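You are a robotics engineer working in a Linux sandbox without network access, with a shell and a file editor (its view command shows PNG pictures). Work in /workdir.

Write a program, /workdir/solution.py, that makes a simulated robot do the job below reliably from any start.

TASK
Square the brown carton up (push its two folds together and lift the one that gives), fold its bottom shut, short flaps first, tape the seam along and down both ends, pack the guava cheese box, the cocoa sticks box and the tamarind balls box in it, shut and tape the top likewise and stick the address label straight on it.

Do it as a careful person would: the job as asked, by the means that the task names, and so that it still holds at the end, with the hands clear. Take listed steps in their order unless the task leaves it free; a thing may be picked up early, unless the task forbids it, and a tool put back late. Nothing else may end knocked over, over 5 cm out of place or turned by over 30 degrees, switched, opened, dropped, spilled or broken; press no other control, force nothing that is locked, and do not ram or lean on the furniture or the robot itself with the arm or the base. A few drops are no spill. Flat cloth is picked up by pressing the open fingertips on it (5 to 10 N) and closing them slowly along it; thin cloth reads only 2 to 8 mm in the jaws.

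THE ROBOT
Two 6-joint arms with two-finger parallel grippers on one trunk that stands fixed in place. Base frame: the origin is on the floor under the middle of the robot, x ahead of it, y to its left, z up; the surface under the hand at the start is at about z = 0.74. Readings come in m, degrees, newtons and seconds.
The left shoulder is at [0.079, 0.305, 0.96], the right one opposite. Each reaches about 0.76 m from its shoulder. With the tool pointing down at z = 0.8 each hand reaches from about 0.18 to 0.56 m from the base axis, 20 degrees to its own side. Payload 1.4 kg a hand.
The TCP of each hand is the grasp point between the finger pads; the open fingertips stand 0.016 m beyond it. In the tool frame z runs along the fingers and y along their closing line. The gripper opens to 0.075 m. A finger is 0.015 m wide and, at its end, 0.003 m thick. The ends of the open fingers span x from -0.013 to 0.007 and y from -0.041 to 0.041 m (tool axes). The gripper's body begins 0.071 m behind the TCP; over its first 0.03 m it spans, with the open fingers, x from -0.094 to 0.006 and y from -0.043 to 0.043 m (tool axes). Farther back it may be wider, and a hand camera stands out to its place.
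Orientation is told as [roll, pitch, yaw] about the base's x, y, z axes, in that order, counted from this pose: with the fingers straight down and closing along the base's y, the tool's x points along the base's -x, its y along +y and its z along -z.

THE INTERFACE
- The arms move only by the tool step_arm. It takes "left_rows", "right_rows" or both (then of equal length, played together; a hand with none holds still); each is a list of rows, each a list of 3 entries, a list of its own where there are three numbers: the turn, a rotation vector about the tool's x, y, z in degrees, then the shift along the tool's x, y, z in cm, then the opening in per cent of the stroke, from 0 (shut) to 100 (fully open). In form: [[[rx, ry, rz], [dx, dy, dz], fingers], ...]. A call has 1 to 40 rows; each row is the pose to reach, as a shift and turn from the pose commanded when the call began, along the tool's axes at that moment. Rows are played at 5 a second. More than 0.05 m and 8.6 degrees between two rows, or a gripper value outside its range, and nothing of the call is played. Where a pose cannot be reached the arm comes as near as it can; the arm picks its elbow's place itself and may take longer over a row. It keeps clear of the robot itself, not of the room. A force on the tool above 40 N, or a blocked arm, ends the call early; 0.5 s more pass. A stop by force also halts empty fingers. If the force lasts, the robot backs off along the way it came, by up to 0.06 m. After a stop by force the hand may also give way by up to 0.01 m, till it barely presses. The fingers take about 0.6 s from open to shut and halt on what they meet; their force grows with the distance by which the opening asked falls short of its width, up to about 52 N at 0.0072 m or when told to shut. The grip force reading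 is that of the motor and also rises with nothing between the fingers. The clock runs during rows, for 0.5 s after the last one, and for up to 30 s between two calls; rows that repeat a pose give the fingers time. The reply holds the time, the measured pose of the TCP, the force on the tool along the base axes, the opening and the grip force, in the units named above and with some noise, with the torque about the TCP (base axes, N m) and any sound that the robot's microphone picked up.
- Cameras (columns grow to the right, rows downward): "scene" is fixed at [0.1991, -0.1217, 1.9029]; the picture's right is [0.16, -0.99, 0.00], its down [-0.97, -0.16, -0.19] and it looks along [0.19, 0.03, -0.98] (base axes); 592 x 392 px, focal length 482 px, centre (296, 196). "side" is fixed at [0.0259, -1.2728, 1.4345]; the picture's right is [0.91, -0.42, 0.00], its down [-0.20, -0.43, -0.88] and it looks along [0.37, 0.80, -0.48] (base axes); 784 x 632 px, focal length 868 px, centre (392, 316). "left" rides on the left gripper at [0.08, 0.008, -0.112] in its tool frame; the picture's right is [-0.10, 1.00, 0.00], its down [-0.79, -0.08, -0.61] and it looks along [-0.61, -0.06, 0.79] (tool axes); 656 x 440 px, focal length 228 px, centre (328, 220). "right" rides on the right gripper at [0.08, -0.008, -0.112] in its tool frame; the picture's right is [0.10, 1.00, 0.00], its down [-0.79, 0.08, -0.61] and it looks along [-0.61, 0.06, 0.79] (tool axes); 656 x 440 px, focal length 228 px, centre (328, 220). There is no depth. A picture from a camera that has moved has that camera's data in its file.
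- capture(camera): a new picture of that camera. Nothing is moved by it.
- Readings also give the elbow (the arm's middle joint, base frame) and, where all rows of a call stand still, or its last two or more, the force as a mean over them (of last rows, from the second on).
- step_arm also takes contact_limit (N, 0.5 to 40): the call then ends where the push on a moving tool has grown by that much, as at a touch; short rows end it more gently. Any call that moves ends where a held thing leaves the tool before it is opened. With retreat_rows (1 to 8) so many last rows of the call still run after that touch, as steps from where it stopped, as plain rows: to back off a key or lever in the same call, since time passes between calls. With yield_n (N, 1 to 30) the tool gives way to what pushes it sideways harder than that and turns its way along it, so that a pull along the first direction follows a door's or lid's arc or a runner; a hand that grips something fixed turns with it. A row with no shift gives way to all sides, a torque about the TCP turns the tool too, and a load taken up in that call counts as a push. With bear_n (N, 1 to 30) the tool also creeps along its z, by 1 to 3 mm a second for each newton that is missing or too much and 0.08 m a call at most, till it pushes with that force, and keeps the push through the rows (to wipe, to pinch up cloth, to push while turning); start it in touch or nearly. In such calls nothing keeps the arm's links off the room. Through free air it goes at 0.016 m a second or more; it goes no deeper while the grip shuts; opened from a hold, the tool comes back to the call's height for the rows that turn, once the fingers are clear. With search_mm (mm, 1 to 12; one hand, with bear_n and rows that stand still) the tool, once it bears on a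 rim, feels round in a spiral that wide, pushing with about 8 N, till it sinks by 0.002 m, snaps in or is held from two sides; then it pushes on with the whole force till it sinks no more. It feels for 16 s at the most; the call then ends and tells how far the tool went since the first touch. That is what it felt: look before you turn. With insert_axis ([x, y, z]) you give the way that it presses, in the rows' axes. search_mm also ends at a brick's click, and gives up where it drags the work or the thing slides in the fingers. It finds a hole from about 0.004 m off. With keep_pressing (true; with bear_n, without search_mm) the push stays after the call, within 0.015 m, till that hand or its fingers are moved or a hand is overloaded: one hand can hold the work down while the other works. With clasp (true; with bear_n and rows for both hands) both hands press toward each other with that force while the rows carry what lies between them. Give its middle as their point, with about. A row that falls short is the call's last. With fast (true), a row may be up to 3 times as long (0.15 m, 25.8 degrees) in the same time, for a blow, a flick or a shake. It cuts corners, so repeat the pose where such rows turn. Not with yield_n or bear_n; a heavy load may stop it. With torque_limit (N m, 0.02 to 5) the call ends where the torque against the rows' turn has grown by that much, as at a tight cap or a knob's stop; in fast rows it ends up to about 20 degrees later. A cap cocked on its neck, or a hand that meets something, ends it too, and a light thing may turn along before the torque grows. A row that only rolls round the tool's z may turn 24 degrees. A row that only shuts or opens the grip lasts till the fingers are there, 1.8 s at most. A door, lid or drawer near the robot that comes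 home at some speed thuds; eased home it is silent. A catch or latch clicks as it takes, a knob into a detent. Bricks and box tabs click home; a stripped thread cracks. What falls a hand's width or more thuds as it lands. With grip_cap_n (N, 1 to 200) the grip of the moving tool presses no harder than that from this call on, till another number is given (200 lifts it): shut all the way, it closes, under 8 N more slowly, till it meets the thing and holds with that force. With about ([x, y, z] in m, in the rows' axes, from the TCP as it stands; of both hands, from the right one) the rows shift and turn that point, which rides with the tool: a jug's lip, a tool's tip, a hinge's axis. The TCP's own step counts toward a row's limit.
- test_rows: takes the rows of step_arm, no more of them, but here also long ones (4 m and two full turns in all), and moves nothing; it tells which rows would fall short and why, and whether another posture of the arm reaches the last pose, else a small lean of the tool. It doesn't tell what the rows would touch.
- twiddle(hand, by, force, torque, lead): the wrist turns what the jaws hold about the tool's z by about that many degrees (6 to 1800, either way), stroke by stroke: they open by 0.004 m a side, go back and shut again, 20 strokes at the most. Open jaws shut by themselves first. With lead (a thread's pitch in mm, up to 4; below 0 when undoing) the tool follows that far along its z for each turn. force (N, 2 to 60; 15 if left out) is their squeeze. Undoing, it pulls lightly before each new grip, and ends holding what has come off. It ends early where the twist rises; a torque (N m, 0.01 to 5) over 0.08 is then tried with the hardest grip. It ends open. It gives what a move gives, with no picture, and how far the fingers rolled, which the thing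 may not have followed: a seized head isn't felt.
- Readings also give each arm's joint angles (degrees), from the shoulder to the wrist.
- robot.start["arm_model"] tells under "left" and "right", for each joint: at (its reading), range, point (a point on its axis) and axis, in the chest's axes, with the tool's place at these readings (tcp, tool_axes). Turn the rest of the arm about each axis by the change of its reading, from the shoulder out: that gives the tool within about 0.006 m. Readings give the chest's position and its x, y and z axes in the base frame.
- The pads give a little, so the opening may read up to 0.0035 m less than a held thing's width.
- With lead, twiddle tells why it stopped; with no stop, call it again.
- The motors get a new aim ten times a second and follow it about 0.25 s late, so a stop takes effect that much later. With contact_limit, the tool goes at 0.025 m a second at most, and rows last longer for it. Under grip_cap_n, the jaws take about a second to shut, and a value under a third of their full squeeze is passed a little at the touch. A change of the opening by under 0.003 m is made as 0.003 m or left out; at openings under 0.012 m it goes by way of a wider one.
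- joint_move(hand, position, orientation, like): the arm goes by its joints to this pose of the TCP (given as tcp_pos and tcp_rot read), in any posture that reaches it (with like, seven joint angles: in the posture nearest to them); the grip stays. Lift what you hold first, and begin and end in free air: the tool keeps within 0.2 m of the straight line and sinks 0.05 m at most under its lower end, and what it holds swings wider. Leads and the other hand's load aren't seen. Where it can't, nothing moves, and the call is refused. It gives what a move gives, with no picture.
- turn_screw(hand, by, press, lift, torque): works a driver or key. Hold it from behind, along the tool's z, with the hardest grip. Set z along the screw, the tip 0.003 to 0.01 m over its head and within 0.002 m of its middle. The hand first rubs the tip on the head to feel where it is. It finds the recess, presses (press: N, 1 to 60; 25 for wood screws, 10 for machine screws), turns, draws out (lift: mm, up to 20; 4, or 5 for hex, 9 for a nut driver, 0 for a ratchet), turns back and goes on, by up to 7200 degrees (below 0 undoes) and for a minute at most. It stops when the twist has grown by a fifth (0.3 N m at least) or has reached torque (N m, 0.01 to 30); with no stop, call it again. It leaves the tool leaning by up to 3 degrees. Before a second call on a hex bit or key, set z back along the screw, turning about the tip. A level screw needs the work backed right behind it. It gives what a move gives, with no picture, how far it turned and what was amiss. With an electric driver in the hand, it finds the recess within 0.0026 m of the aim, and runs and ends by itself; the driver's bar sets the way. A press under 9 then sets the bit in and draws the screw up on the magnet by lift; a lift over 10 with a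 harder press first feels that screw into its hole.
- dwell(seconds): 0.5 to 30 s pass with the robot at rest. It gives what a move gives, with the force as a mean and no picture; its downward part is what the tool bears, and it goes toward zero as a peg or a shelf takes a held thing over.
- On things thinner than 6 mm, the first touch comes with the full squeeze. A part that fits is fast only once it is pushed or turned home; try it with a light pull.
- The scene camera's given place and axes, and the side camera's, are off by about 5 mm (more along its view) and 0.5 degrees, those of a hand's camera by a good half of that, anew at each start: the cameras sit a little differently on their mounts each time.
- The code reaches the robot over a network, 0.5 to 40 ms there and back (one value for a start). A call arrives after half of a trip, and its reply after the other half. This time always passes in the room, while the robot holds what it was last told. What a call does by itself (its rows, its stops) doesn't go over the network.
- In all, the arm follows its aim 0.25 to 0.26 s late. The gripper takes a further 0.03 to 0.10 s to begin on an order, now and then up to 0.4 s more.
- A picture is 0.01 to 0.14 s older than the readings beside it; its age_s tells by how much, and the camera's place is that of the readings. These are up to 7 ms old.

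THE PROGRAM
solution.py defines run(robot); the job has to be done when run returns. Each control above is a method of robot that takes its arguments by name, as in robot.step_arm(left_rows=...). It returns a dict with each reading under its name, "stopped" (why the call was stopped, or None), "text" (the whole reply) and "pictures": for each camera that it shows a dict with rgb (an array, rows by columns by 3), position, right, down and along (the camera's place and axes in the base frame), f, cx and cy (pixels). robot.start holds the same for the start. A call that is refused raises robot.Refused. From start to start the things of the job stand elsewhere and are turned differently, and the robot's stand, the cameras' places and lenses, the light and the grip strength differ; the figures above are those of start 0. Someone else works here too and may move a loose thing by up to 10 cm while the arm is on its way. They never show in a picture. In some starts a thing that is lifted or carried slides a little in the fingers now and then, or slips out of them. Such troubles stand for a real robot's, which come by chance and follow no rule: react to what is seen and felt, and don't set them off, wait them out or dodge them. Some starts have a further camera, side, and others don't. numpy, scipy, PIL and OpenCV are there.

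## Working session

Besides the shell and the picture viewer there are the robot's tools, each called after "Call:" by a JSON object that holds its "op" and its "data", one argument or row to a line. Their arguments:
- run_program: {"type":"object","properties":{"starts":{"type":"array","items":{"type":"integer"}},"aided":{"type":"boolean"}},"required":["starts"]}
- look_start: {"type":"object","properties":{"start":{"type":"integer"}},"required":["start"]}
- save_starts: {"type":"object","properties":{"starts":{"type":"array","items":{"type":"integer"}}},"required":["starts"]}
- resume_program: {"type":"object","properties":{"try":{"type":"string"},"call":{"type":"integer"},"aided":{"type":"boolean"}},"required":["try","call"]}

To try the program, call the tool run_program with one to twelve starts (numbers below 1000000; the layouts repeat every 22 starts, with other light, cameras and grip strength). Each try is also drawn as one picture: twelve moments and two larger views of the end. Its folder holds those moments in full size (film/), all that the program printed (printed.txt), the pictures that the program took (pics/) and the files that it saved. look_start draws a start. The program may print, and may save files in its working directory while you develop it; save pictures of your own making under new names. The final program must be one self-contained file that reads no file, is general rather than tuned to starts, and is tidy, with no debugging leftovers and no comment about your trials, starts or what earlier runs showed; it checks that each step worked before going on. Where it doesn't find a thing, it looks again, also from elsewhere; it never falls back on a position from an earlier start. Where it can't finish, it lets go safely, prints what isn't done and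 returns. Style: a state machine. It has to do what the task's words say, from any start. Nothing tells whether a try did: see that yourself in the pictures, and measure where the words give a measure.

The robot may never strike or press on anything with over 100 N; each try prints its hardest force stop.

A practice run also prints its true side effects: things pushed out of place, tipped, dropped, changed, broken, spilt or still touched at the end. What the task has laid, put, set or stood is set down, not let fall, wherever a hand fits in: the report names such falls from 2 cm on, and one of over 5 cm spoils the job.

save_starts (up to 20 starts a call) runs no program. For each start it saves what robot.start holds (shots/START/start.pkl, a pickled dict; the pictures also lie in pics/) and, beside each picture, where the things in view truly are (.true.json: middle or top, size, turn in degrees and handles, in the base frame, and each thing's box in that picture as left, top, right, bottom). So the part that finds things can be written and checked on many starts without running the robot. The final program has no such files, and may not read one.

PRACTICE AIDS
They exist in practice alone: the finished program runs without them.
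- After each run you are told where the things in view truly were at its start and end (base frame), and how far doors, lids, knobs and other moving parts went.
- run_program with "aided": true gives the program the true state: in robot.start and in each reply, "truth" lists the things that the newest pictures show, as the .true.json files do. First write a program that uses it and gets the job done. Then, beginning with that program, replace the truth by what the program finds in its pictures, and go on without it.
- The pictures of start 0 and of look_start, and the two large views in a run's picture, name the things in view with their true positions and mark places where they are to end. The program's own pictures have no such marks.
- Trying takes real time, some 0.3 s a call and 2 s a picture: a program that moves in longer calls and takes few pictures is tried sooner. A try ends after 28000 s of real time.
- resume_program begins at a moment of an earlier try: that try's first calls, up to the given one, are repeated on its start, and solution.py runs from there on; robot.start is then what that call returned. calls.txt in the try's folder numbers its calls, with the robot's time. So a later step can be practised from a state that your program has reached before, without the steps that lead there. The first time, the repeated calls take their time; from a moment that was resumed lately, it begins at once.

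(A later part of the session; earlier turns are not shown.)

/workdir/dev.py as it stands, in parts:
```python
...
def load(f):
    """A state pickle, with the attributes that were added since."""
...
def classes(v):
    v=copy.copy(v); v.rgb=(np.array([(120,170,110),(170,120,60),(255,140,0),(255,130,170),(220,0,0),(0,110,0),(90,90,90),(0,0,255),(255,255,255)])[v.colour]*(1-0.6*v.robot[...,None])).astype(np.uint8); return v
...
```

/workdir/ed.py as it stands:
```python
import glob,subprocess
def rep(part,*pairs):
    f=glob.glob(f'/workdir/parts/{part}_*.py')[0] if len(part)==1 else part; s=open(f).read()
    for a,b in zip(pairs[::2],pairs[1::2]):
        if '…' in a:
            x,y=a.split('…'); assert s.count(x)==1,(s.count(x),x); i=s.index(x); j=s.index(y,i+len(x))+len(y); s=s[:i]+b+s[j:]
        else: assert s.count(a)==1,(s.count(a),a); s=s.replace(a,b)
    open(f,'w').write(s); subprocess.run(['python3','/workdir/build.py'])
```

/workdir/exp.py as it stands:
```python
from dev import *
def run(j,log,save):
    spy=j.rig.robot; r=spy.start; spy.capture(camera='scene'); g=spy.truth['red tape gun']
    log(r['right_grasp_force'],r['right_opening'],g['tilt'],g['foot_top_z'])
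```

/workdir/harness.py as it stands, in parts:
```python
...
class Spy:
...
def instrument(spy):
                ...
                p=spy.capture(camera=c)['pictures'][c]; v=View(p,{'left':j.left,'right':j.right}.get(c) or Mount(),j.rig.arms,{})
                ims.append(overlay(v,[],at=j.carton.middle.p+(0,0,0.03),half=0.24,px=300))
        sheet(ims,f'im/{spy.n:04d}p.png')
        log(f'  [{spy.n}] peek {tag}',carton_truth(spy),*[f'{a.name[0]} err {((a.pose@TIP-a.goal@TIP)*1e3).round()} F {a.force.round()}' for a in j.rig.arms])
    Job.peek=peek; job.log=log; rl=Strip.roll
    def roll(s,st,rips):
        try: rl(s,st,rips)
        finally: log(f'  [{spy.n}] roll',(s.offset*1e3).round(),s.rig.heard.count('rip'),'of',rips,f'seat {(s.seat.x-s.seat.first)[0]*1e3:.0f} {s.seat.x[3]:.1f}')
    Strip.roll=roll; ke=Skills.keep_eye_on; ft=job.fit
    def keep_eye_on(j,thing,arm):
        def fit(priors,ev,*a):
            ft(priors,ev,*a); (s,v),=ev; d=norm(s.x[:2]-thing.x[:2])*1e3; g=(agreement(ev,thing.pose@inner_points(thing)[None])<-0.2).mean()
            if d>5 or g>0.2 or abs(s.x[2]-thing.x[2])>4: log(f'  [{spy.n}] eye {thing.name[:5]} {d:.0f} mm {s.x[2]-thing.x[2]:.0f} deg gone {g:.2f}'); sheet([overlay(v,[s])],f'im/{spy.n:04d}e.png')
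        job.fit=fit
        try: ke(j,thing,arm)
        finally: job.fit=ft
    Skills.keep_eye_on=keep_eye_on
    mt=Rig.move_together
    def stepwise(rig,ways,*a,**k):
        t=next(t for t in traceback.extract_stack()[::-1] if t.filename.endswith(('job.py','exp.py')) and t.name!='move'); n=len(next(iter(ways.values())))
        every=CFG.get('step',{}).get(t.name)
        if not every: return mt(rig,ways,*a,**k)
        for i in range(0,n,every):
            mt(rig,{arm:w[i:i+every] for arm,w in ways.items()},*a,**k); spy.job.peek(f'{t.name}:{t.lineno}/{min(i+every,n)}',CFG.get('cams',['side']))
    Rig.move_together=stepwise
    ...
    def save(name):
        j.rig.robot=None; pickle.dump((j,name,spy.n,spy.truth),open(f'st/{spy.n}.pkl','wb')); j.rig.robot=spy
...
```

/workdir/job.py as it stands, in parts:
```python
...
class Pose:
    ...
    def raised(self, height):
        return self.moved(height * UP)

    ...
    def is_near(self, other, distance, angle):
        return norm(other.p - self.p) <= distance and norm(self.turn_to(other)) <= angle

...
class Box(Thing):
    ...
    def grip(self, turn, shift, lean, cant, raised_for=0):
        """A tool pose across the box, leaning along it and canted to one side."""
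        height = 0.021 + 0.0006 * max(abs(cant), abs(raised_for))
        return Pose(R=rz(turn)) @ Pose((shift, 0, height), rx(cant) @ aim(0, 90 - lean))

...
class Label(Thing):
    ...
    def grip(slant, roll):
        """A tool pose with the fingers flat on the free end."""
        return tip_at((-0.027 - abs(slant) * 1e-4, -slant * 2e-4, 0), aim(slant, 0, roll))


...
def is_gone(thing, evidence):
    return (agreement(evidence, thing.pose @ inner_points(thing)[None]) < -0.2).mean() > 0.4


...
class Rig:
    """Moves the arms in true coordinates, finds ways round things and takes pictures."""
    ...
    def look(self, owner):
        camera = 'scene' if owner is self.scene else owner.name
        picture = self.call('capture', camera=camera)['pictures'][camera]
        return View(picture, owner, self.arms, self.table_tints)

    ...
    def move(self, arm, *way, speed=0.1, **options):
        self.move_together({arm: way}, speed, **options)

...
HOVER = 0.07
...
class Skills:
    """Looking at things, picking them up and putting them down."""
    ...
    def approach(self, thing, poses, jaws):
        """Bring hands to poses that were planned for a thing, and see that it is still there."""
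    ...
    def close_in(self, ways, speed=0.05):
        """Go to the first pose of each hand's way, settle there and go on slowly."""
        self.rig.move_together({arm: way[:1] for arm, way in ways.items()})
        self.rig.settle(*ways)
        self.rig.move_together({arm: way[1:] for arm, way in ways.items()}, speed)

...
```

```bash
cd /workdir; cat runs/118_start14/log.txt | cut -c1-170; cat dry.py | cut -c1-200
```

```text
[555] t=900 pack the third box
  [562] tamar  0.86 [0.214 0.173] -91.3 | [ 0.21   0.171 89.   ]
  [569] tamar  0.85 [0.273 0.17 ] -91.4 | [ 0.269  0.168 89.   ]
   again: the tamarind balls box has been dragged into the open
[569] t=922 pack the third box
  [576] tamar  0.58 [0.273 0.169] -91.1 | [ 0.269  0.168 89.   ]
  [578] eye tamar 1 mm 0 deg gone 0.50
   again: the tamarind balls box has moved
[579] t=939 pack the third box
  [583] tamar  0.55 [0.274 0.169] -91.5 | [ 0.269  0.168 89.   ]
  [585] eye tamar 1 mm -0 deg gone 0.51
   again: the tamarind balls box has moved
[586] t=945 pack the third box
  [590] tamar  0.52 [0.273 0.17 ] -91.3 | [ 0.269  0.168 89.   ]
  [592] eye tamar 1 mm -0 deg gone 0.49
   again: the tamarind balls box has moved
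[593] t=950 pack the third box
  [597] tamar  0.58 [0.272 0.169] -91.3 | [ 0.269  0.168 89.   ]
  [599] eye tamar 1 mm 0 deg gone 0.49
   again: the tamarind balls box has moved
[600] t=955 pack the third box
  [604] tamar  0.51 [0.272 0.17 ] -90.9 | [ 0.269  0.168 89.   ]
  [606] eye tamar 1 mm -0 deg gone 0.50
   again: the tamarind balls box has moved
[607] t=961 pack the third box
  [611] tamar  0.57 [0.272 0.17 ] -90.9 | [ 0.269  0.168 89.   ]
  [613] eye tamar 2 mm -0 deg gone 0.51
   again: the tamarind balls box has moved
[614] t=966 pack the third box
  [618] tamar  0.59 [0.272 0.169] -91.5 | [ 0.269  0.168 89.   ]
  [620] eye tamar 1 mm 0 deg gone 0.51
   again: the tamarind balls box has moved
[621] t=972 pack the third box
  [625] tamar  0.56 [0.273 0.169] -91.5 | [ 0.269  0.168 89.   ]
  [627] eye tamar 1 mm -0 deg gone 0.52
   again: the tamarind balls box has moved
[628] t=977 pack the third box
  [632] tamar  0.60 [0.274 0.169] -91.7 | [ 0.269  0.168 89.   ]
  [634] eye tamar 1 mm 0 deg gone 0.49
   again: the tamarind balls box has moved
[635] t=983 pack the third box
  [639] tamar  0.58 [0.273 0.169] -91.7 | [ 0.269  0.168 89.   ]
  [641] eye tamar 0 mm 0 deg gone 0.50
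   again: the tamarind balls box has moved
[642] t=988 pack the third box
  [646] tamar  0.57 [0.273 0.169] -91.4 | [ 0.269  0.168 89.   ]
  [648] eye tamar 1 mm 0 deg gone 0.48
   again: the tamarind balls box has moved
Not done: pack the third box; fold the top shut; tape the top; put the tape gun back; take the label; stick the label on
[651] t=1000 end, real 97 cpu 27
"""Kinematic dry run from a state pickle: python3 dry.py runs/X/st/N.pkl [first state] [stop]"""
import sys,traceback
from dev import *
def fake(j):
    rig=j.rig; worst={}
    def play(s,paths,**o):
        n=len(next(iter(paths.values()))); j.clock+=n/5+0.5; j.calls+=1
        where=next(f'{t.name}:{t.lineno}' for t in traceback.extract_stack()[::-1] if t.filename.endswith('job.py') and not hasattr(Rig,t.name) and t.name not in('close_in',))
        O=s.world.obstacles([j.carton],TABLE-0.005); C=Solids(j.carton.bulk())
        def note(k,v,lim):
            if v<lim: worst[where,k]=min(round(v,1),worst.get((where,k),99))
        for i in range(n):
            B={}
            for a in s.arms:
                if a in paths:
                    P,a.jaws=paths[a][i]; o_=a.order(P)
                    note(a.name+' step',min(50-1e3*norm(o_.p-a.sent.p),8.6-norm(a.sent.turn_to(o_))),0); a.goal=P; a.sent=o_; a.reading=a.order(P.moved(0))
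                    q=a.joints(o_); note(a.name+' slack',min((q-a.LOW).min(),(a.HIGH-q).min()),1); r=1e3*s.room(a,a.joints(P),O)
                    if r<-1.5 and not where.startswith('take'): b=a.balls(a.joints(P)); k=O.gaps(b[3:]).argmin()+3; note(f'{a.name[0]} ball{k} '+min([(Solids(t.bulk()).gap(b[k:k+1]),t.name[:5]) for t 
                B[a]=a.balls(a.joints(a.goal))
            note('arms',1e3*ball_gap(*B.values()),2)
        if where.startswith('roll'): s.heard.append('rip')
        if where.startswith('cut') and (a.goal@a.grip.inverse()).R[2,0]<-0.77: s.heard.append('snap')
        for a in paths: a.opening=a.jaws or j.fake_opening(a,where)
    Arm.pose=property(lambda a:a.goal.moved(0)); Rig.play=play; Rig.get_in_step=lambda s,a:None; Rig.look=lambda s,o:None; Job.peek=lambda *a,**k:None; job.log=lambda *a:None
    Skills.find=lambda s,t,*a:[]; World.locate_label=World.locate=lambda *a:True; Job.measure_corner=lambda s:[s.face(a,s.carton.base.p+0.07*UP) for a in rig.arms]
    Skills.take_stock=Rig.call=lambda *a,**k:None; World.shows_packed=lambda *a:True; Job.measure_long_flaps=lambda s:(s.look_over(),s.carton.upper[1::2])[1]
    Skills.find=lambda s,t,*a:setattr(t,'handled',False) or []
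    j.fake_opening=lambda a,where:0.02 if a.load is j.gun else 0.045 if where.startswith('take') or a.load else 0.002
    j.clock=j.calls=0; j.notes=[]; ch=Skills.plan_haul
    def cho(*a):
        r=ch(*a)
        if r[0] and len(a[-1])>24: pl,l,h=r[0]; d=(h.start@h.pinch.pose).R[:,2]; j.notes.append(f"<{h.arm.name[0]} ti{h.tilt} dip{-np.degrees(np.arcsin(d[2])):.0f} e{h.ease:.0f},{r[1]:.0f} t{nearest(p
        return r
    if os.environ.get('HAUL'): Skills.plan_haul=cho
    for n in('slide_gun','carry_box','push_into_reach','drag','pack'):
        def wrap(n=n,f=getattr(Job,n)): setattr(Job,n,lambda s,*a:(j.notes.append({'carry_box':'b','drag':'D'*(len(a)>1),'pack':'p'}.get(n,n)),f(s,*a))[1])
        wrap()
    sg=Job.slide_gun
    def sg1(s,*a):
        P=s.gun.pose; sg(s,*a); j.notes.append(f'{1e2*norm(P.p-s.gun.pose.p):.0f}cm,{P.turn_to(s.gun.pose)[2]:.0f}')
    Job.slide_gun=sg1; c0=job.choose
    def c1(o,e,what,*a):
        r=c0(o,e,what,*a)
        if what=='take the label': j.notes.append(str(r).replace(' ',''))
        return r
    job.choose=c1
    return worst
def go(f,first=None,stop=None,verbose=True):
    j,name,n,T=load(f); worst=fake(j); names=[s[0] for s in STATES]; out=[]
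    for name,fn,*args in STATES[names.index(first or name):]:
        if name==stop: break
        if os.environ.get('SKIP') and 3<=names.index(name)<names.index('pack the first box'): s=Carton.made_up(j.bench,None); j.carton.x,j.carton.bed=s.x,None; continue
        t=time.time(); c=j.clock
        try:
            for _ in range(6):
                try: fn(j,*args); break
                except Moved as e: pass
            else: raise Trouble('endless')
        except Exception as e: out.append(f'  TROUBLE {name}: {e} {[(t.name,t.lineno) for t in traceback.extract_tb(e.__traceback__)[1:-1]]}'); break
        if verbose or time.time()-t>45: out.append(f'  {name}: cpu {time.time()-t:.0f} sim {j.clock-c:.0f}')
    print(f[-6:-4],*[f'{p.p[0]:.2f},{p.p[1]:.2f},{p.yaw:.0f}' for p in(j.bench,j.squaring_place) if p],f'{j.clock:.0f}s',*filter(None,j.notes),*out,*[f'  {k} {v}' for k,v in worst.items()],sep='\n' if
    return j
if __name__=='__main__':
    fs=[a for a in sys.argv[1:] if a.endswith('.pkl')]
    for f in fs: go(f,*[a for a in sys.argv[1:] if a not in fs],verbose=len(fs)==1)
```

```bash
cd /workdir; cat > _t.py <<'E'
from dev import *
w,t,views,T=pickle.load(open('runs/118_start14/im/0576.pkl','rb')); v=views[1]
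a=np.array(Image.open('runs/118_start14/im/0578e.png'))[0:300,150:500]
Image.fromarray(np.hstack([a,v.rgb[:300,150:500],classes(v).rgb[:300,150:500]])).save('tmp/a.png')
E
python3 _t.py
```

```text
(no output)
```

View /workdir/tmp/a.png

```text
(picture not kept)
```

```bash
cd /workdir; cat > _t.py <<'E'
from ed import rep
rep('g','''    def keep_eye_on(self…has moved')
''','''    def seems_moved(self, thing, arm):
        """Whether a hand's picture casts doubt on a thing's place."""
        seen, view = copy.deepcopy(thing), self.rig.look(arm)
        evidence = {(seen, view): self.world.evidence(thing, [view])[thing, view]}
        fit({seen: thing.x}, evidence, (30, 20, 12, 8, 5, 3))
        return is_gone(thing, evidence) or not seen.pose.is_near(thing.pose, 0.012, 10)
''','''        self.approach(thing, {arm: (thing.pose @ grip).raised(HOVER)}…        self.rig.grip(arm, 0, force)
''','''        for wary in (True, False):
            self.approach(thing, {arm: (thing.pose @ grip).raised(HOVER)}, thing.jaws)
            pose = thing.pose @ grip
            self.rig.move(arm, pose.raised(0.04))
            if not (wary and self.seems_moved(thing, arm)):
                self.close_in({arm: [pose.raised(0.04), pose]})
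                if not (wary and self.seems_moved(thing, arm)):
                    break
            self.rig.move(arm, pose.raised(HOVER))
        self.rig.grip(arm, 0, force)
''')
rep('./harness.py','ke=Skills.keep_eye_on','ke=Skills.seems_moved','try: ke(j','try: return ke(j','Skills.keep_eye_on=','Skills.seems_moved=')
rep('./dry.py','Skills.take_stock=Rig.call=','Seat.measure=Skills.seems_moved=Skills.take_stock=Rig.call=',"'drag','pack')","'drag_carton','drag_box','pack')","'drag':'D'","'drag_carton':'D'","if where.startswith('cut') and","if where.startswith('cut') and")
E
python3 _t.py; time W=200 ./D "slide the flat carton into reach"
```

```text
00 0.41,-0.13,-90 0.39,-0.24,-109 83s b b b slide_gun 11cm,0   lay out the work: cpu 116 sim 0
01 0.43,-0.11,-90 0.40,-0.15,-105 36s b slide_gun 7cm,5
02 0.43,-0.11,-90 0.43,-0.10,-93 22s b
03 0.43,-0.11,-90 0.43,-0.11,-93 53s b b slide_gun 9cm,30
04 0.43,-0.11,-90 0.41,-0.16,-105 22s b
05 0.43,-0.11,-90 0.43,-0.15,-105 49s b b
06 0.43,-0.11,-90 0.42,-0.16,-101 42s b b
07 0.43,-0.11,-90 0.40,-0.20,-109 46s b b
08 0.43,-0.11,-90 0.43,-0.11,-93 16s slide_gun 17cm,20
09 0.43,-0.11,-90 0.43,-0.13,-97 57s b b slide_gun 17cm,15
10 0.43,-0.11,-90 0.43,-0.13,-97 36s b slide_gun 15cm,10
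11 0.39,-0.13,-90 0.39,-0.24,-109 74s b b b slide_gun 10cm,15   lay out the work: cpu 76 sim 0
12 0.43,-0.11,-90 0.43,-0.11,-93 76s b b b slide_gun 6cm,35
13 0.43,-0.11,-90 0.43,-0.13,-97 58s b b slide_gun 6cm,0
14 0.43,-0.18,-90 0.39,-0.26,-109 56s b b slide_gun 6cm,0
15 0.43,-0.11,-90 0.43,-0.19,-105 62s b b b
16 0.43,-0.11,-90 0.41,-0.16,-105 46s b b
17 0.43,-0.11,-90 0.43,-0.11,-93 0s
18 0.40,-0.11,-90 0.38,-0.25,-109 59s b b b   lay out the work: cpu 218 sim 0
19 0.43,-0.11,-90 0.41,-0.18,-105 60s b b b
20 0.43,-0.11,-90 0.42,-0.15,-105 41s b b
21 0.43,-0.11,-90 0.43,-0.18,-101 57s b b slide_gun 6cm,0
real	7m25.858s
user	11m44.660s
sys	0m1.149s
```

```bash
cd /workdir; echo '{"fails":4}' > cfg.json; cat T
```

```text
#!/bin/bash
# summary of the last run: troubles with context, and the end
r=$(ls runs | tail -1 | cut -d_ -f1); for d in runs/${1:-$r}_start${S:-*}; do s=${d#*start}; S=$s N=999 W=330 ./G ${1:-$r} | sed -E "s/'(move|stepwise|move_together|play):[0-9]+',? ?//g; s/'//g; s/; the commanded pose is now the measured one//; s/ \(the readings are from after the stop\)//" > tmp/log; echo "== $s: $(tail -2 tmp/log | cut -c1-40 | tr '\n' ' ')"; grep -E "has moved|LOST|reach,|stopped in|thud" tmp/log | grep -v -E "TROUBLE|While" | cut -c1-150 | head -${H:-4}; grep -B${B:-4} -m1 TROUBLE tmp/log | grep -vE "LOST|^ \[[0-9]+\] stopped"; grep TROUBLE tmp/log | tail -n +2 | cut -c1-160; grep -A12 Traceback tmp/log | tail -5; done
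```

Call:
{"op": "run_program", "data": {
  "starts": [22,23,25,26,27,29,30,31],
  "aided": true
}}

```text
start 22: the program ran to its end; ended at 1280 s after 821 calls; force stops 0; side effects: none; picture: runs/119_start22/film.png
truly, at the start (base frame, m): brown carton middle [0.417, -0.239, 0.742], turned -63.0 degrees; guava cheese box middle [0.467, -0.026, 0.756], turned -93.0 degrees; brown carton inside top [0.377, -0.259, 0.813], turned -63.0 degrees; cocoa sticks box middle [0.634, -0.163, 0.758], turned -8.0 degrees; tamarind balls box middle [0.324, -0.055, 0.759], turned 12.0 degrees; address label middle [0.603, 0.012, 0.815], turned -104.0 degrees; brown carton left bottom flap middle [0.327, -0.246, 0.748], turned to 0.0 degrees (shut 90.0, open 0.0); brown carton front bottom flap middle [0.34, -0.279, 0.742], turned to 0.0 degrees (shut 90.0, open 0.0); brown carton left wall middle [0.401, -0.208, 0.748], turned to 2.0 degrees (shut 90.0, open 0.0); brown carton back bottom flap middle [0.404, -0.403, 0.751], turned to 0.0 degrees (shut 90.0, open 0.0); brown carton left top flap middle [0.474, -0.17, 0.748], turned to 0.0 degrees (shut 90.0, open 0.0); brown carton back wall middle [0.481, -0.363, 0.751], turned to 178.0 degrees (shut 90.0, open 0.0); brown carton right bottom flap middle [0.424, -0.432, 0.744], turned to -0.0 degrees (shut 90.0, open 0.0); brown carton front top flap middle [0.493, -0.199, 0.742], turned to 0.0 degrees (shut 90.0, open 0.0); brown carton right wall middle [0.497, -0.394, 0.744], turned to 2.0 degrees (shut 90.0, open 0.0); brown carton back top flap middle [0.558, -0.323, 0.751], turned to 0.0 degrees (shut 90.0, open 0.0)
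truly, at the end (base frame, m): brown carton middle [0.336, -0.129, 0.792], turned 90.0 degrees; guava cheese box middle [0.397, -0.073, 0.763], turned -177.0 degrees; brown carton inside top [0.408, -0.129, 0.748], turned 90.0 degrees; cocoa sticks box middle [0.408, -0.128, 0.761], turned 0.0 degrees; tamarind balls box middle [0.387, -0.187, 0.766], turned -2.0 degrees; address label middle [0.369, -0.127, 0.845], turned -180.0 degrees; red tape gun middle [0.486, -0.578, 0.769], turned 31.0 degrees
truly, parts that move: brown carton left bottom flap turns from 90 (shut) to 0 (open) degrees: 0 at the start, 0 to 96.8 on the way, 89.7 at the end; brown carton front bottom flap turns from 90 (shut) to 0 (open) degrees: 0 at the start, 0 to 90.4 on the way, 90 at the end; brown carton left wall turns from 90 (shut) to 0 (open) degrees: 2 at the start, 2 to 135 on the way, 89.8 at the end; brown carton back bottom flap turns from 90 (shut) to 0 (open) degrees: 0 at the start, -2.5 to 90.3 on the way, 90 at the end; brown carton left top flap turns from 90 (shut) to 0 (open) degrees: 0 at the start, 0 to 99.9 on the way, 90 at the end; brown carton back wall turns from 90 (shut) to 0 (open) degrees: 178 at the start, 45 to 178 on the way, 90.2 at the end; brown carton right bottom flap turns from 90 (shut) to 0 (open) degrees: -0 at the start, -0 to 100.7 on the way, 89.7 at the end; brown carton front top flap turns from 90 (shut) to 0 (open) degrees: 0 at the start, -3.4 to 90.4 on the way, 90.3 at the end

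start 23: the program ran to its end; ended at 1401 s after 863 calls; force stops 0; side effects: none; picture: runs/119_start23/film.png
truly, at the start (base frame, m): brown carton middle [0.296, -0.156, 0.742], turned -109.0 degrees; guava cheese box middle [0.278, 0.185, 0.756], turned 98.0 degrees; brown carton inside top [0.254, -0.142, 0.813], turned -109.0 degrees; cocoa sticks box middle [0.362, 0.065, 0.758], turned 5.0 degrees; tamarind balls box middle [0.2, 0.041, 0.759], turned -131.0 degrees; address label middle [0.421, 0.176, 0.815], turned -94.0 degrees; brown carton front top flap middle [0.378, -0.183, 0.742], turned to 0.0 degrees (shut 90.0, open 0.0); brown carton left top flap middle [0.386, -0.149, 0.748], turned to 0.0 degrees (shut 90.0, open 0.0); brown carton left wall middle [0.307, -0.123, 0.748], turned to 2.0 degrees (shut 90.0, open 0.0); brown carton back top flap middle [0.334, -0.316, 0.751], turned to 0.0 degrees (shut 90.0, open 0.0); brown carton back wall middle [0.252, -0.289, 0.751], turned to 178.0 degrees (shut 90.0, open 0.0); brown carton right top flap middle [0.319, -0.348, 0.744], turned to -0.0 degrees (shut 90.0, open 0.0); brown carton left bottom flap middle [0.229, -0.096, 0.748], turned to 0.0 degrees (shut 90.0, open 0.0); brown carton front bottom flap middle [0.214, -0.128, 0.742], turned to 0.0 degrees (shut 90.0, open 0.0); brown carton right wall middle [0.241, -0.322, 0.744], turned to 2.0 degrees (shut 90.0, open 0.0); brown carton back bottom flap middle [0.17, -0.261, 0.751], turned to 0.0 degrees (shut 90.0, open 0.0)
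truly, at the end (base frame, m): brown carton middle [0.342, -0.107, 0.792], turned 93.0 degrees; cocoa sticks box middle [0.41, -0.102, 0.761], turned 3.0 degrees; tamarind balls box middle [0.393, -0.047, 0.766], turned -178.0 degrees; address label middle [0.374, -0.104, 0.845], turned -179.0 degrees; red tape gun middle [0.376, -0.515, 0.769], turned 27.0 degrees
truly, parts that move: brown carton front top flap turns from 90 (shut) to 0 (open) degrees: 0 at the start, -2.5 to 90.3 on the way, 90.3 at the end; brown carton left top flap turns from 90 (shut) to 0 (open) degrees: 0 at the start, 0 to 93.2 on the way, 90 at the end; brown carton left wall turns from 90 (shut) to 0 (open) degrees: 2 at the start, 2 to 135 on the way, 89.9 at the end; brown carton back top flap turns from 90 (shut) to 0 (open) degrees: 0 at the start, -1.8 to 90.3 on the way, 90.2 at the end; brown carton back wall turns from 90 (shut) to 0 (open) degrees: 178 at the start, 45 to 178 on the way, 90.1 at the end; brown carton right top flap turns from 90 (shut) to 0 (open) degrees: -0 at the start, -0 to 94.9 on the way, 90 at the end; brown carton left bottom flap turns from 90 (shut) to 0 (open) degrees: 0 at the start, 0 to 96 on the way, 89.7 at the end; brown carton front bottom flap turns from 90 (shut) to 0 (open) degrees: 0 at the start, 0 to 90.4 on the way, 90 at the end

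start 25: the program ran to its end; ended at 863 s after 460 calls; force stops 0; side effects: none; picture: runs/119_start25/film.png
truly, at the start (base frame, m): brown carton middle [0.505, -0.149, 0.742], turned -78.0 degrees; guava cheese box middle [0.475, 0.258, 0.756], turned -82.0 degrees; brown carton inside top [0.461, -0.158, 0.813], turned -78.0 degrees; cocoa sticks box middle [0.666, 0.059, 0.758], turned -1.0 degrees; tamarind balls box middle [0.498, 0.073, 0.759], turned -19.0 degrees; address label middle [0.684, 0.173, 0.815], turned -79.0 degrees; brown carton front bottom flap middle [0.421, -0.167, 0.742], turned to 0.0 degrees (shut 90.0, open 0.0); brown carton left bottom flap middle [0.417, -0.132, 0.748], turned to 0.0 degrees (shut 90.0, open 0.0); brown carton back bottom flap middle [0.451, -0.304, 0.751], turned to 0.0 degrees (shut 90.0, open 0.0); brown carton right bottom flap middle [0.462, -0.337, 0.744], turned to -0.0 degrees (shut 90.0, open 0.0); brown carton left wall middle [0.498, -0.114, 0.748], turned to 2.0 degrees (shut 90.0, open 0.0); brown carton back wall middle [0.535, -0.285, 0.751], turned to 178.0 degrees (shut 90.0, open 0.0); brown carton right wall middle [0.543, -0.32, 0.744], turned to 2.0 degrees (shut 90.0, open 0.0); brown carton left top flap middle [0.578, -0.097, 0.748], turned to 0.0 degrees (shut 90.0, open 0.0); brown carton front top flap middle [0.589, -0.13, 0.742], turned to 0.0 degrees (shut 90.0, open 0.0); brown carton back top flap middle [0.619, -0.267, 0.751], turned to 0.0 degrees (shut 90.0, open 0.0)
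truly, at the end (base frame, m): brown carton middle [0.369, -0.014, 0.861], turned -100.0 degrees; guava cheese box middle [0.475, 0.258, 0.756], turned -82.0 degrees; brown carton inside top [0.44, -0.027, 0.906], turned -100.0 degrees; cocoa sticks box middle [0.35, 0.235, 0.758], turned -90.0 degrees; tamarind balls box middle [0.352, 0.119, 0.759], turned 0.0 degrees; address label middle [0.684, 0.173, 0.815], turned -79.0 degrees; red tape gun middle [0.471, -0.566, 0.769], turned 34.0 degrees
truly, parts that move: brown carton front bottom flap turns from 90 (shut) to 0 (open) degrees: 0 at the start, 0 to 90.4 on the way, 90.2 at the end; brown carton left bottom flap turns from 90 (shut) to 0 (open) degrees: 0 at the start, 0 to 95.6 on the way, 89.9 at the end; brown carton back bottom flap turns from 90 (shut) to 0 (open) degrees: 0 at the start, -2.3 to 90.3 on the way, 90.1 at the end; brown carton right bottom flap turns from 90 (shut) to 0 (open) degrees: -0 at the start, -0 to 97.1 on the way, 89.9 at the end; brown carton left wall turns from 90 (shut) to 0 (open) degrees: 2 at the start, 2 to 135 on the way, 89.8 at the end; brown carton back wall turns from 90 (shut) to 0 (open) degrees: 178 at the start, 45 to 178 on the way, 90.2 at the end; brown carton right wall turns from 90 (shut) to 0 (open) degrees: 2 at the start, 2 to 135 on the way, 89.8 at the end; brown carton left top flap turns from 90 (shut) to 0 (open) degrees: 0 at the start, 0 to 0 on the way, -0 at the end

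start 26: the program ran to its end; ended at 1320 s after 795 calls; force stops 0; side effects: none; picture: runs/119_start26/film.png
truly, at the start (base frame, m): guava cheese box middle [0.325, 0.209, 0.756], turned 9.0 degrees; brown carton inside top [0.521, -0.103, 0.813], turned -154.0 degrees; cocoa sticks box middle [0.484, 0.239, 0.758], turned 3.0 degrees; tamarind balls box middle [0.29, 0.111, 0.759], turned 108.0 degrees; address label middle [0.493, 0.14, 0.815], turned -90.0 degrees; brown carton right bottom flap middle [0.347, -0.147, 0.744], turned to -0.0 degrees (shut 90.0, open 0.0); brown carton back bottom flap middle [0.377, -0.128, 0.751], turned to 0.0 degrees (shut 90.0, open 0.0); brown carton right wall middle [0.384, -0.221, 0.744], turned to 2.0 degrees (shut 90.0, open 0.0); brown carton back wall middle [0.415, -0.205, 0.751], turned to 178.0 degrees (shut 90.0, open 0.0); brown carton front bottom flap middle [0.503, -0.066, 0.742], turned to 0.0 degrees (shut 90.0, open 0.0); brown carton right top flap middle [0.42, -0.294, 0.744], turned to -0.0 degrees (shut 90.0, open 0.0); brown carton back top flap middle [0.454, -0.282, 0.751], turned to 0.0 degrees (shut 90.0, open 0.0); brown carton left bottom flap middle [0.536, -0.054, 0.748], turned to 0.0 degrees (shut 90.0, open 0.0); brown carton left wall middle [0.572, -0.128, 0.748], turned to 2.0 degrees (shut 90.0, open 0.0); label feeder middle [0.531, 0.14, 0.777], turned -90.0 degrees; brown carton front top flap middle [0.579, -0.22, 0.742], turned to 0.0 degrees (shut 90.0, open 0.0)
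truly, at the end (base frame, m): brown carton middle [0.355, -0.112, 0.792], turned 91.0 degrees; guava cheese box middle [0.417, -0.055, 0.763], turned 2.0 degrees; cocoa sticks box middle [0.426, -0.111, 0.761], turned -180.0 degrees; tamarind balls box middle [0.404, -0.167, 0.766], turned 179.0 degrees; address label middle [0.396, -0.109, 0.845], turned -179.0 degrees; red tape gun middle [0.451, -0.546, 0.769], turned 9.0 degrees
truly, parts that move: brown carton right bottom flap turns from 90 (shut) to 0 (open) degrees: -0 at the start, -0 to 100.7 on the way, 89.7 at the end; brown carton back bottom flap turns from 90 (shut) to 0 (open) degrees: 0 at the start, -2.5 to 90.3 on the way, 90 at the end; brown carton right wall turns from 90 (shut) to 0 (open) degrees: 2 at the start, 2 to 135 on the way, 89.9 at the end; brown carton back wall turns from 90 (shut) to 0 (open) degrees: 178 at the start, 45 to 178 on the way, 90.1 at the end; brown carton front bottom flap turns from 90 (shut) to 0 (open) degrees: 0 at the start, 0 to 90.4 on the way, 90 at the end; brown carton right top flap turns from 90 (shut) to 0 (open) degrees: -0 at the start, -0 to 94.5 on the way, 90 at the end; brown carton back top flap turns from 90 (shut) to 0 (open) degrees: 0 at the start, -1.8 to 90.3 on the way, 90.2 at the end; brown carton left bottom flap turns from 90 (shut) to 0 (open) degrees: 0 at the start, 0 to 94.4 on the way, 89.7 at the end

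start 27: the program ran to its end; ended at 1192 s after 760 calls; force stops 0; side effects: none; picture: runs/119_start27/film.png
truly, at the start (base frame, m): brown carton middle [0.435, -0.235, 0.742], turned -100.0 degrees; guava cheese box middle [0.403, 0.15, 0.756], turned -50.0 degrees; brown carton inside top [0.391, -0.227, 0.813], turned -100.0 degrees; cocoa sticks box middle [0.559, 0.014, 0.758], turned 168.0 degrees; tamarind balls box middle [0.393, 0.037, 0.759], turned 136.0 degrees; address label middle [0.562, 0.139, 0.815], turned -94.0 degrees; brown carton left bottom flap middle [0.361, -0.185, 0.748], turned to 0.0 degrees (shut 90.0, open 0.0); brown carton front bottom flap middle [0.35, -0.219, 0.742], turned to 0.0 degrees (shut 90.0, open 0.0); brown carton left wall middle [0.442, -0.2, 0.748], turned to 2.0 degrees (shut 90.0, open 0.0); brown carton back bottom flap middle [0.325, -0.357, 0.751], turned to 0.0 degrees (shut 90.0, open 0.0); brown carton back wall middle [0.41, -0.372, 0.751], turned to 178.0 degrees (shut 90.0, open 0.0); brown carton left top flap middle [0.523, -0.215, 0.748], turned to 0.0 degrees (shut 90.0, open 0.0); brown carton right bottom flap middle [0.322, -0.392, 0.744], turned to -0.0 degrees (shut 90.0, open 0.0); brown carton front top flap middle [0.52, -0.25, 0.742], turned to 0.0 degrees (shut 90.0, open 0.0); brown carton right wall middle [0.404, -0.407, 0.744], turned to 2.0 degrees (shut 90.0, open 0.0); brown carton back top flap middle [0.495, -0.388, 0.751], turned to 0.0 degrees (shut 90.0, open 0.0)
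truly, at the end (base frame, m): brown carton middle [0.357, -0.108, 0.792], turned 93.0 degrees; address label middle [0.413, 0.594, 1.123], turned -145.0 degrees; red tape gun middle [0.548, -0.566, 0.769], turned -5.0 degrees
truly, parts that move: brown carton left bottom flap turns from 90 (shut) to 0 (open) degrees: 0 at the start, 0 to 94.1 on the way, 89.7 at the end; brown carton front bottom flap turns from 90 (shut) to 0 (open) degrees: 0 at the start, 0 to 90.4 on the way, 90 at the end; brown carton left wall turns from 90 (shut) to 0 (open) degrees: 2 at the start, 2 to 135 on the way, 89.9 at the end; brown carton back bottom flap turns from 90 (shut) to 0 (open) degrees: 0 at the start, -1.8 to 90.3 on the way, 90 at the end; brown carton back wall turns from 90 (shut) to 0 (open) degrees: 178 at the start, 45 to 178 on the way, 90.1 at the end; brown carton left top flap turns from 90 (shut) to 0 (open) degrees: 0 at the start, 0 to 97.3 on the way, 90 at the end; brown carton right bottom flap turns from 90 (shut) to 0 (open) degrees: -0 at the start, -0 to 96.5 on the way, 89.7 at the end; brown carton front top flap turns from 90 (shut) to 0 (open) degrees: 0 at the start, -3.9 to 90.3 on the way, 90.3 at the end

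start 29: the program ran to its end; ended at 1358 s after 858 calls; force stops 0; side effects: none; picture: runs/119_start29/film.png
truly, at the start (base frame, m): brown carton middle [0.358, -0.254, 0.742], turned -71.0 degrees; guava cheese box middle [0.328, 0.146, 0.756], turned 42.0 degrees; brown carton inside top [0.315, -0.269, 0.813], turned -71.0 degrees; cocoa sticks box middle [0.367, -0.074, 0.758], turned -3.0 degrees; tamarind balls box middle [0.31, 0.012, 0.759], turned 91.0 degrees; address label middle [0.493, 0.088, 0.815], turned -68.0 degrees; brown carton back bottom flap middle [0.321, -0.414, 0.751], turned to 0.0 degrees (shut 90.0, open 0.0); brown carton back wall middle [0.403, -0.387, 0.751], turned to 178.0 degrees (shut 90.0, open 0.0); brown carton front bottom flap middle [0.276, -0.282, 0.742], turned to 0.0 degrees (shut 90.0, open 0.0); brown carton right bottom flap middle [0.336, -0.446, 0.744], turned to -0.0 degrees (shut 90.0, open 0.0); brown carton right wall middle [0.414, -0.42, 0.744], turned to 2.0 degrees (shut 90.0, open 0.0); brown carton left bottom flap middle [0.268, -0.247, 0.748], turned to 0.0 degrees (shut 90.0, open 0.0); brown carton left wall middle [0.346, -0.221, 0.748], turned to 2.0 degrees (shut 90.0, open 0.0); brown carton back top flap middle [0.485, -0.359, 0.751], turned to 0.0 degrees (shut 90.0, open 0.0); brown carton front top flap middle [0.439, -0.226, 0.742], turned to 0.0 degrees (shut 90.0, open 0.0); brown carton right top flap middle [0.492, -0.393, 0.744], turned to -0.0 degrees (shut 90.0, open 0.0)
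truly, at the end (base frame, m): brown carton middle [0.295, -0.394, 0.792], turned 37.0 degrees; address label middle [0.493, 0.088, 0.815], turned -68.0 degrees; brown carton back top flap middle [0.361, -0.48, 0.843], turned to 90.3 degrees (shut 90.0, open 0.0); brown carton right top flap middle [0.396, -0.408, 0.839], turned to 90.0 degrees (shut 90.0, open 0.0); brown carton left top flap middle [0.282, -0.494, 0.839], turned to 89.9 degrees (shut 90.0, open 0.0); brown carton front top flap middle [0.317, -0.422, 0.843], turned to 90.3 degrees (shut 90.0, open 0.0); brown carton back wall middle [0.383, -0.508, 0.792], turned to 90.2 degrees (shut 90.0, open 0.0); brown carton right wall middle [0.424, -0.386, 0.792], turned to 89.8 degrees (shut 90.0, open 0.0); red tape gun middle [0.478, -0.603, 0.769], turned 30.0 degrees; brown carton left wall middle [0.254, -0.516, 0.792], turned to 89.8 degrees (shut 90.0, open 0.0)
truly, parts that move: brown carton back bottom flap turns from 90 (shut) to 0 (open) degrees: 0 at the start, -1.8 to 90.3 on the way, 90 at the end; brown carton back wall turns from 90 (shut) to 0 (open) degrees: 178 at the start, 45 to 178 on the way, 90.2 at the end; brown carton front bottom flap turns from 90 (shut) to 0 (open) degrees: 0 at the start, 0 to 90.4 on the way, 90 at the end; brown carton right bottom flap turns from 90 (shut) to 0 (open) degrees: -0 at the start, -0 to 96.3 on the way, 89.7 at the end; brown carton right wall turns from 90 (shut) to 0 (open) degrees: 2 at the start, 2 to 135 on the way, 89.8 at the end; brown carton left bottom flap turns from 90 (shut) to 0 (open) degrees: 0 at the start, 0 to 93.2 on the way, 89.7 at the end; brown carton left wall turns from 90 (shut) to 0 (open) degrees: 2 at the start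, 2 to 135 on the way, 89.8 at the end; brown carton back top flap turns from 90 (shut) to 0 (open) degrees: 0 at the start, -3.3 to 90.3 on the way, 90.3 at the end

start 30: the program ran to its end; ended at 810 s after 466 calls; force stops 0; side effects: none; picture: runs/119_start30/film.png
truly, at the start (base frame, m): brown carton middle [0.468, -0.128, 0.742], turned 7.0 degrees; guava cheese box middle [0.415, 0.228, 0.756], turned -167.0 degrees; brown carton inside top [0.473, -0.173, 0.813], turned 7.0 degrees; cocoa sticks box middle [0.42, 0.352, 0.758], turned 148.0 degrees; tamarind balls box middle [0.46, 0.125, 0.759], turned 89.0 degrees; address label middle [0.533, 0.213, 0.815], turned -94.0 degrees; label feeder middle [0.571, 0.21, 0.777], turned -94.0 degrees; brown carton left top flap middle [0.423, -0.051, 0.748], turned to 0.0 degrees (shut 90.0, open 0.0); brown carton left wall middle [0.433, -0.133, 0.748], turned to 2.0 degrees (shut 90.0, open 0.0); brown carton front top flap middle [0.457, -0.043, 0.742], turned to 0.0 degrees (shut 90.0, open 0.0); brown carton left bottom flap middle [0.443, -0.214, 0.748], turned to 0.0 degrees (shut 90.0, open 0.0); brown carton front bottom flap middle [0.478, -0.214, 0.742], turned to 0.0 degrees (shut 90.0, open 0.0); brown carton back top flap middle [0.596, -0.026, 0.751], turned to 0.0 degrees (shut 90.0, open 0.0); brown carton back wall middle [0.607, -0.111, 0.751], turned to 178.0 degrees (shut 90.0, open 0.0)
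truly, at the end (base frame, m): guava cheese box middle [0.412, 0.241, 0.756], turned -154.0 degrees; brown carton inside top [0.431, 0.065, 0.813], turned -104.0 degrees; cocoa sticks box middle [0.42, 0.352, 0.758], turned 148.0 degrees; tamarind balls box middle [0.482, 0.202, 0.759], turned 76.0 degrees; address label middle [0.533, 0.213, 0.815], turned -94.0 degrees; red tape gun middle [0.51, -0.503, 0.769], turned 39.0 degrees
truly, parts that move: brown carton left top flap turns from 90 (shut) to 0 (open) degrees: 0 at the start, 0 to 0.4 on the way, 0.4 at the end; brown carton left wall turns from 90 (shut) to 0 (open) degrees: 2 at the start, 2 to 55.1 on the way, 20.7 at the end; brown carton front top flap turns from 90 (shut) to 0 (open) degrees: 0 at the start, 0 to 0.1 on the way, 0.1 at the end; brown carton left bottom flap turns from 90 (shut) to 0 (open) degrees: 0 at the start, 0 to 0.4 on the way, 0 at the end; brown carton front bottom flap turns from 90 (shut) to 0 (open) degrees: 0 at the start, 0 to 1.3 on the way, 1.1 at the end; brown carton back top flap turns from 90 (shut) to 0 (open) degrees: 0 at the start, 0 to 0 on the way, 0 at the end; brown carton back wall turns from 90 (shut) to 0 (open) degrees: 178 at the start, 124.9 to 178 on the way, 159.3 at the end; brown carton back bottom flap turns from 90 (shut) to 0 (open) degrees: 0 at the start, 0 to 0.2 on the way, 0.2 at the end

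start 31: the program ran to its end; ended at 1311 s after 811 calls; force stops 0; side effects: none; picture: runs/119_start31/film.png
truly, at the start (base frame, m): brown carton middle [0.376, -0.155, 0.742], turned -66.0 degrees; guava cheese box middle [0.503, 0.315, 0.756], turned -63.0 degrees; brown carton inside top [0.335, -0.173, 0.813], turned -66.0 degrees; cocoa sticks box middle [0.562, 0.018, 0.758], turned 149.0 degrees; tamarind balls box middle [0.306, 0.098, 0.759], turned -104.0 degrees; address label middle [0.537, 0.18, 0.815], turned -87.0 degrees; brown carton left bottom flap middle [0.286, -0.157, 0.748], turned to 0.0 degrees (shut 90.0, open 0.0); brown carton front bottom flap middle [0.297, -0.19, 0.742], turned to 0.0 degrees (shut 90.0, open 0.0); brown carton left wall middle [0.362, -0.123, 0.748], turned to 2.0 degrees (shut 90.0, open 0.0); brown carton back bottom flap middle [0.354, -0.318, 0.751], turned to 0.0 degrees (shut 90.0, open 0.0); brown carton left top flap middle [0.437, -0.089, 0.748], turned to 0.0 degrees (shut 90.0, open 0.0); brown carton back wall middle [0.433, -0.283, 0.751], turned to 178.0 degrees (shut 90.0, open 0.0); brown carton front top flap middle [0.455, -0.12, 0.742], turned to 0.0 degrees (shut 90.0, open 0.0); brown carton right bottom flap middle [0.372, -0.349, 0.744], turned to -0.0 degrees (shut 90.0, open 0.0); label feeder middle [0.574, 0.182, 0.777], turned -87.0 degrees; brown carton right wall middle [0.447, -0.315, 0.744], turned to 2.0 degrees (shut 90.0, open 0.0)
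truly, at the end (base frame, m): brown carton middle [0.35, -0.11, 0.792], turned 91.0 degrees; guava cheese box middle [0.407, -0.108, 0.759], turned 1.0 degrees; address label middle [0.387, -0.105, 0.845], turned -177.0 degrees; red tape gun middle [0.516, -0.446, 0.769], turned 14.0 degrees
truly, parts that move: brown carton left bottom flap turns from 90 (shut) to 0 (open) degrees: 0 at the start, 0 to 94.2 on the way, 89.7 at the end; brown carton front bottom flap turns from 90 (shut) to 0 (open) degrees: 0 at the start, 0 to 90.4 on the way, 90 at the end; brown carton left wall turns from 90 (shut) to 0 (open) degrees: 2 at the start, 2 to 135 on the way, 89.8 at the end; brown carton back bottom flap turns from 90 (shut) to 0 (open) degrees: 0 at the start, -3.1 to 90.3 on the way, 90 at the end; brown carton left top flap turns from 90 (shut) to 0 (open) degrees: 0 at the start, 0 to 93.1 on the way, 90 at the end; brown carton back wall turns from 90 (shut) to 0 (open) degrees: 178 at the start, 45 to 178 on the way, 90.2 at the end; brown carton front top flap turns from 90 (shut) to 0 (open) degrees: 0 at the start, -3 to 90.3 on the way, 90.3 at the end; brown carton right bottom flap turns from 90 (shut) to 0 (open) degrees: -0 at the start, -0 to 97.2 on the way, 89.7 at the end
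```

```bash
cd /workdir; B=3 ./T; grep -h "eye" runs/119_*/log.txt | cut -c1-60 | tr '\n' ';'
```

```text
== 22: Done. [821] t=1280 end, real 1829 cpu 321 
== 23: Done. [863] t=1401 end, real 2086 cpu 471 
 [397] stopped in row 5 (right hand): the held thing left the tool
 again: the guava cheese box has moved
 [533] stopped in row 5 (right hand): the held thing left the tool
[383] t=672 pack the first box
 [389] guava .90 [.27 .185] -81.9 | [.278 .185 98]
 TROUBLE: stopped in row 5 (right hand): the held thing left the tool [pack:2232, ]
 TROUBLE: stopped in row 5 (right hand): the held thing left the tool [pack:2232, ]
== 25: Not done: lay the carton on its end; sta [460] t=862 end, real 1177 cpu 233 
 again: the brown carton has moved
 again: the brown carton has moved
 again: the brown carton has moved
 [359] tape .74 [.469 -.565] 33.7 | [.471 -.566 34]
[359] t=575 lay the carton on its end
 [364] brown .68 [.427 -.116] -85.9 | [.43 -.118 .862] -87.0 w_ b 90 90 90 90 top 0 -1 -0 2
 TROUBLE: the right hand missed the flap [lay_on_end:2037, tumble:1995, carry:1972, pinch:1336]
 TROUBLE: the right hand missed the flap [lay_on_end:2037, tumble:1995, carry:1972, pinch:1336]
 TROUBLE: the right hand missed the flap [lay_on_end:2037, tumble:1995, carry:1972, pinch:1336]
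== 26: Done. [795] t=1320 end, real 1692 cpu 220 
 [374] tape .82 [.457 -.543] 30.4 | [.453 -.546 30]
[374] t=590 lay the carton on its end
 [379] brown .72 [.431 -.115] -84.8 | [.431 -.115 .862] -85.0 w_ b 90 90 90 90 top -0 -1 0 2
 TROUBLE: the right hand missed the flap [lay_on_end:2037, tumble:1995, carry:1972, pinch:1336]
== 27: Not done: take the label; stick the labe [760] t=1192 end, real 1598 cpu 199 
[716] t=1130 take the label
 [721] label .66 [.602 .14] -4.1 | 
 [725] label .70 [.601 .135] -3.5 | 
 TROUBLE: the left hand missed the label [take_label:2292]
 TROUBLE: there is no way to take the label [take_label:2280, choose:1199]
 TROUBLE: the label is not on its feeder [take_label:2279]
 TROUBLE: there is no way to take the label [take_label:2280, choose:1199]
== 29: Not done: take the label; stick the labe [858] t=1358 end, real 1702 cpu 217 
 again: the carton has been dragged aside
[833] t=1328 take the label
 [837] label .79 [.539 .094] 20.8 | 
 TROUBLE: there is no way to take the label [take_label:2280, choose:1199]
 TROUBLE: there is no way to take the label [take_label:2280, choose:1199]
 TROUBLE: there is no way to take the label [take_label:2280, choose:1199]
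== 30:  [466] peek trouble None -104.0 w_ b _ _ [466] t=807 end, real 872 cpu 131 
 [380] brown LOST .00 [.435 -.092] -99.6 | [.459 -.01 .768] -104.0 w20.7 b 0 1 -0 0 top 0 0 0 0
 [389] brown LOST .01 [.435 -.092] -99.6 | None None w_ b _ _ _ _ top _ _ _ _
 [399] brown LOST .02 [.435 -.092] -99.6 | [.459 -.01 .768] -104.0 w20.7 b 0 1 -0 0 top 0 0 0 0
 [408] brown LOST .02 [.435 -.092] -99.6 | None None w_ b _ _ _ _ top _ _ _ _
 [355] brown .96 [.42 -.181] -99.6 | [.411 -.177 .749] -99.0 w4.3 b 0 0 -0 0 top 0 0 _ 0
 TROUBLE: the brown carton is not to be seen [square:1886, measure_corner:1952, find:1277]
 TROUBLE: the brown carton is not to be seen [stand_up:2031, tumble:1995, carry:1964, approach:1293, find:1277]
 TROUBLE: the brown carton is not to be seen [stand_up:2031, tumble:1995, carry:1964, approach:1293, find:1277]
 TROUBLE: the brown carton is not to be seen [stand_up:2031, tumble:1995, carry:1964, approach:1293, find:1277]
 TROUBLE: the brown carton is not to be seen [stand_up:2031, tumble:1995, carry:1964, approach:1293, find:1277]
== 31: Done. [811] t=1311 end, real 1682 cpu 204 
 [471] tamar LOST .00 [.328 .139] 29.3 | [.398 -.167 -180]
 [475] tamar LOST .00 [.328 .139] 29.3 | [.398 -.167 -180]
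 [484] tamar LOST .00 [.328 .139] 29.3 | [.398 -.167 -180]
 again: the cocoa sticks box has moved
[433] t=732 pack the first box
 [439] tamar .79 [.328 .139] 29.3 | [.323 .139 -149]
 [450] brown .90 [.427 -.108] -89.4 | [.423 -.11 .792] 91.0 w89.8 b 90 90 _ 90 top 1 -1 9 0
 TROUBLE: the tamarind balls box is not to be seen in the carton [pack:2241]
 TROUBLE: the tamarind balls box is not to be seen [pack:2231, take:1320, approach:1293, find:1277]
  [101] eye cocoa 5 mm -5 deg gone 0.02;  [117] eye tape  5 mm -2 deg gone 0.00;  [121] eye tape  6 mm -2 deg gone 0.00;  [570] eye cocoa 7 mm -8 deg gone 0.00;  [768] eye tape  6 mm -2 deg gone 0.00;  [772] eye tape  8 mm -3 deg gone 0.00;  [75] eye tape  7 mm -2 deg gone 0.03;  [421] eye guava 0 mm 0 deg gone 1.00;  [558] eye tamar 1 mm 0 deg gone 0.22;  [254] eye tape  8 mm -3 deg gone 0.00;  [241] eye tape  9 mm -3 deg gone 0.00;  [421] eye tamar 2 mm -0 deg gone 0.21;  [425] eye tamar 2 mm 0 deg gone 0.54;  [504] eye cocoa 7 mm 8 deg gone 0.00;  [705] eye tape  7 mm -2 deg gone 0.00;  [548] eye tamar 3 mm -2 deg gone 0.22;  [95] eye tape  8 mm -3 deg gone 0.00;  [99] eye tape  8 mm -3 deg gone 0.00;  [497] eye cocoa 0 mm 0 deg gone 1.00;  [758] eye tape  10 mm -3 deg gone 0.00;  [762] eye tape  10 mm -3 deg gone 0.00;
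```

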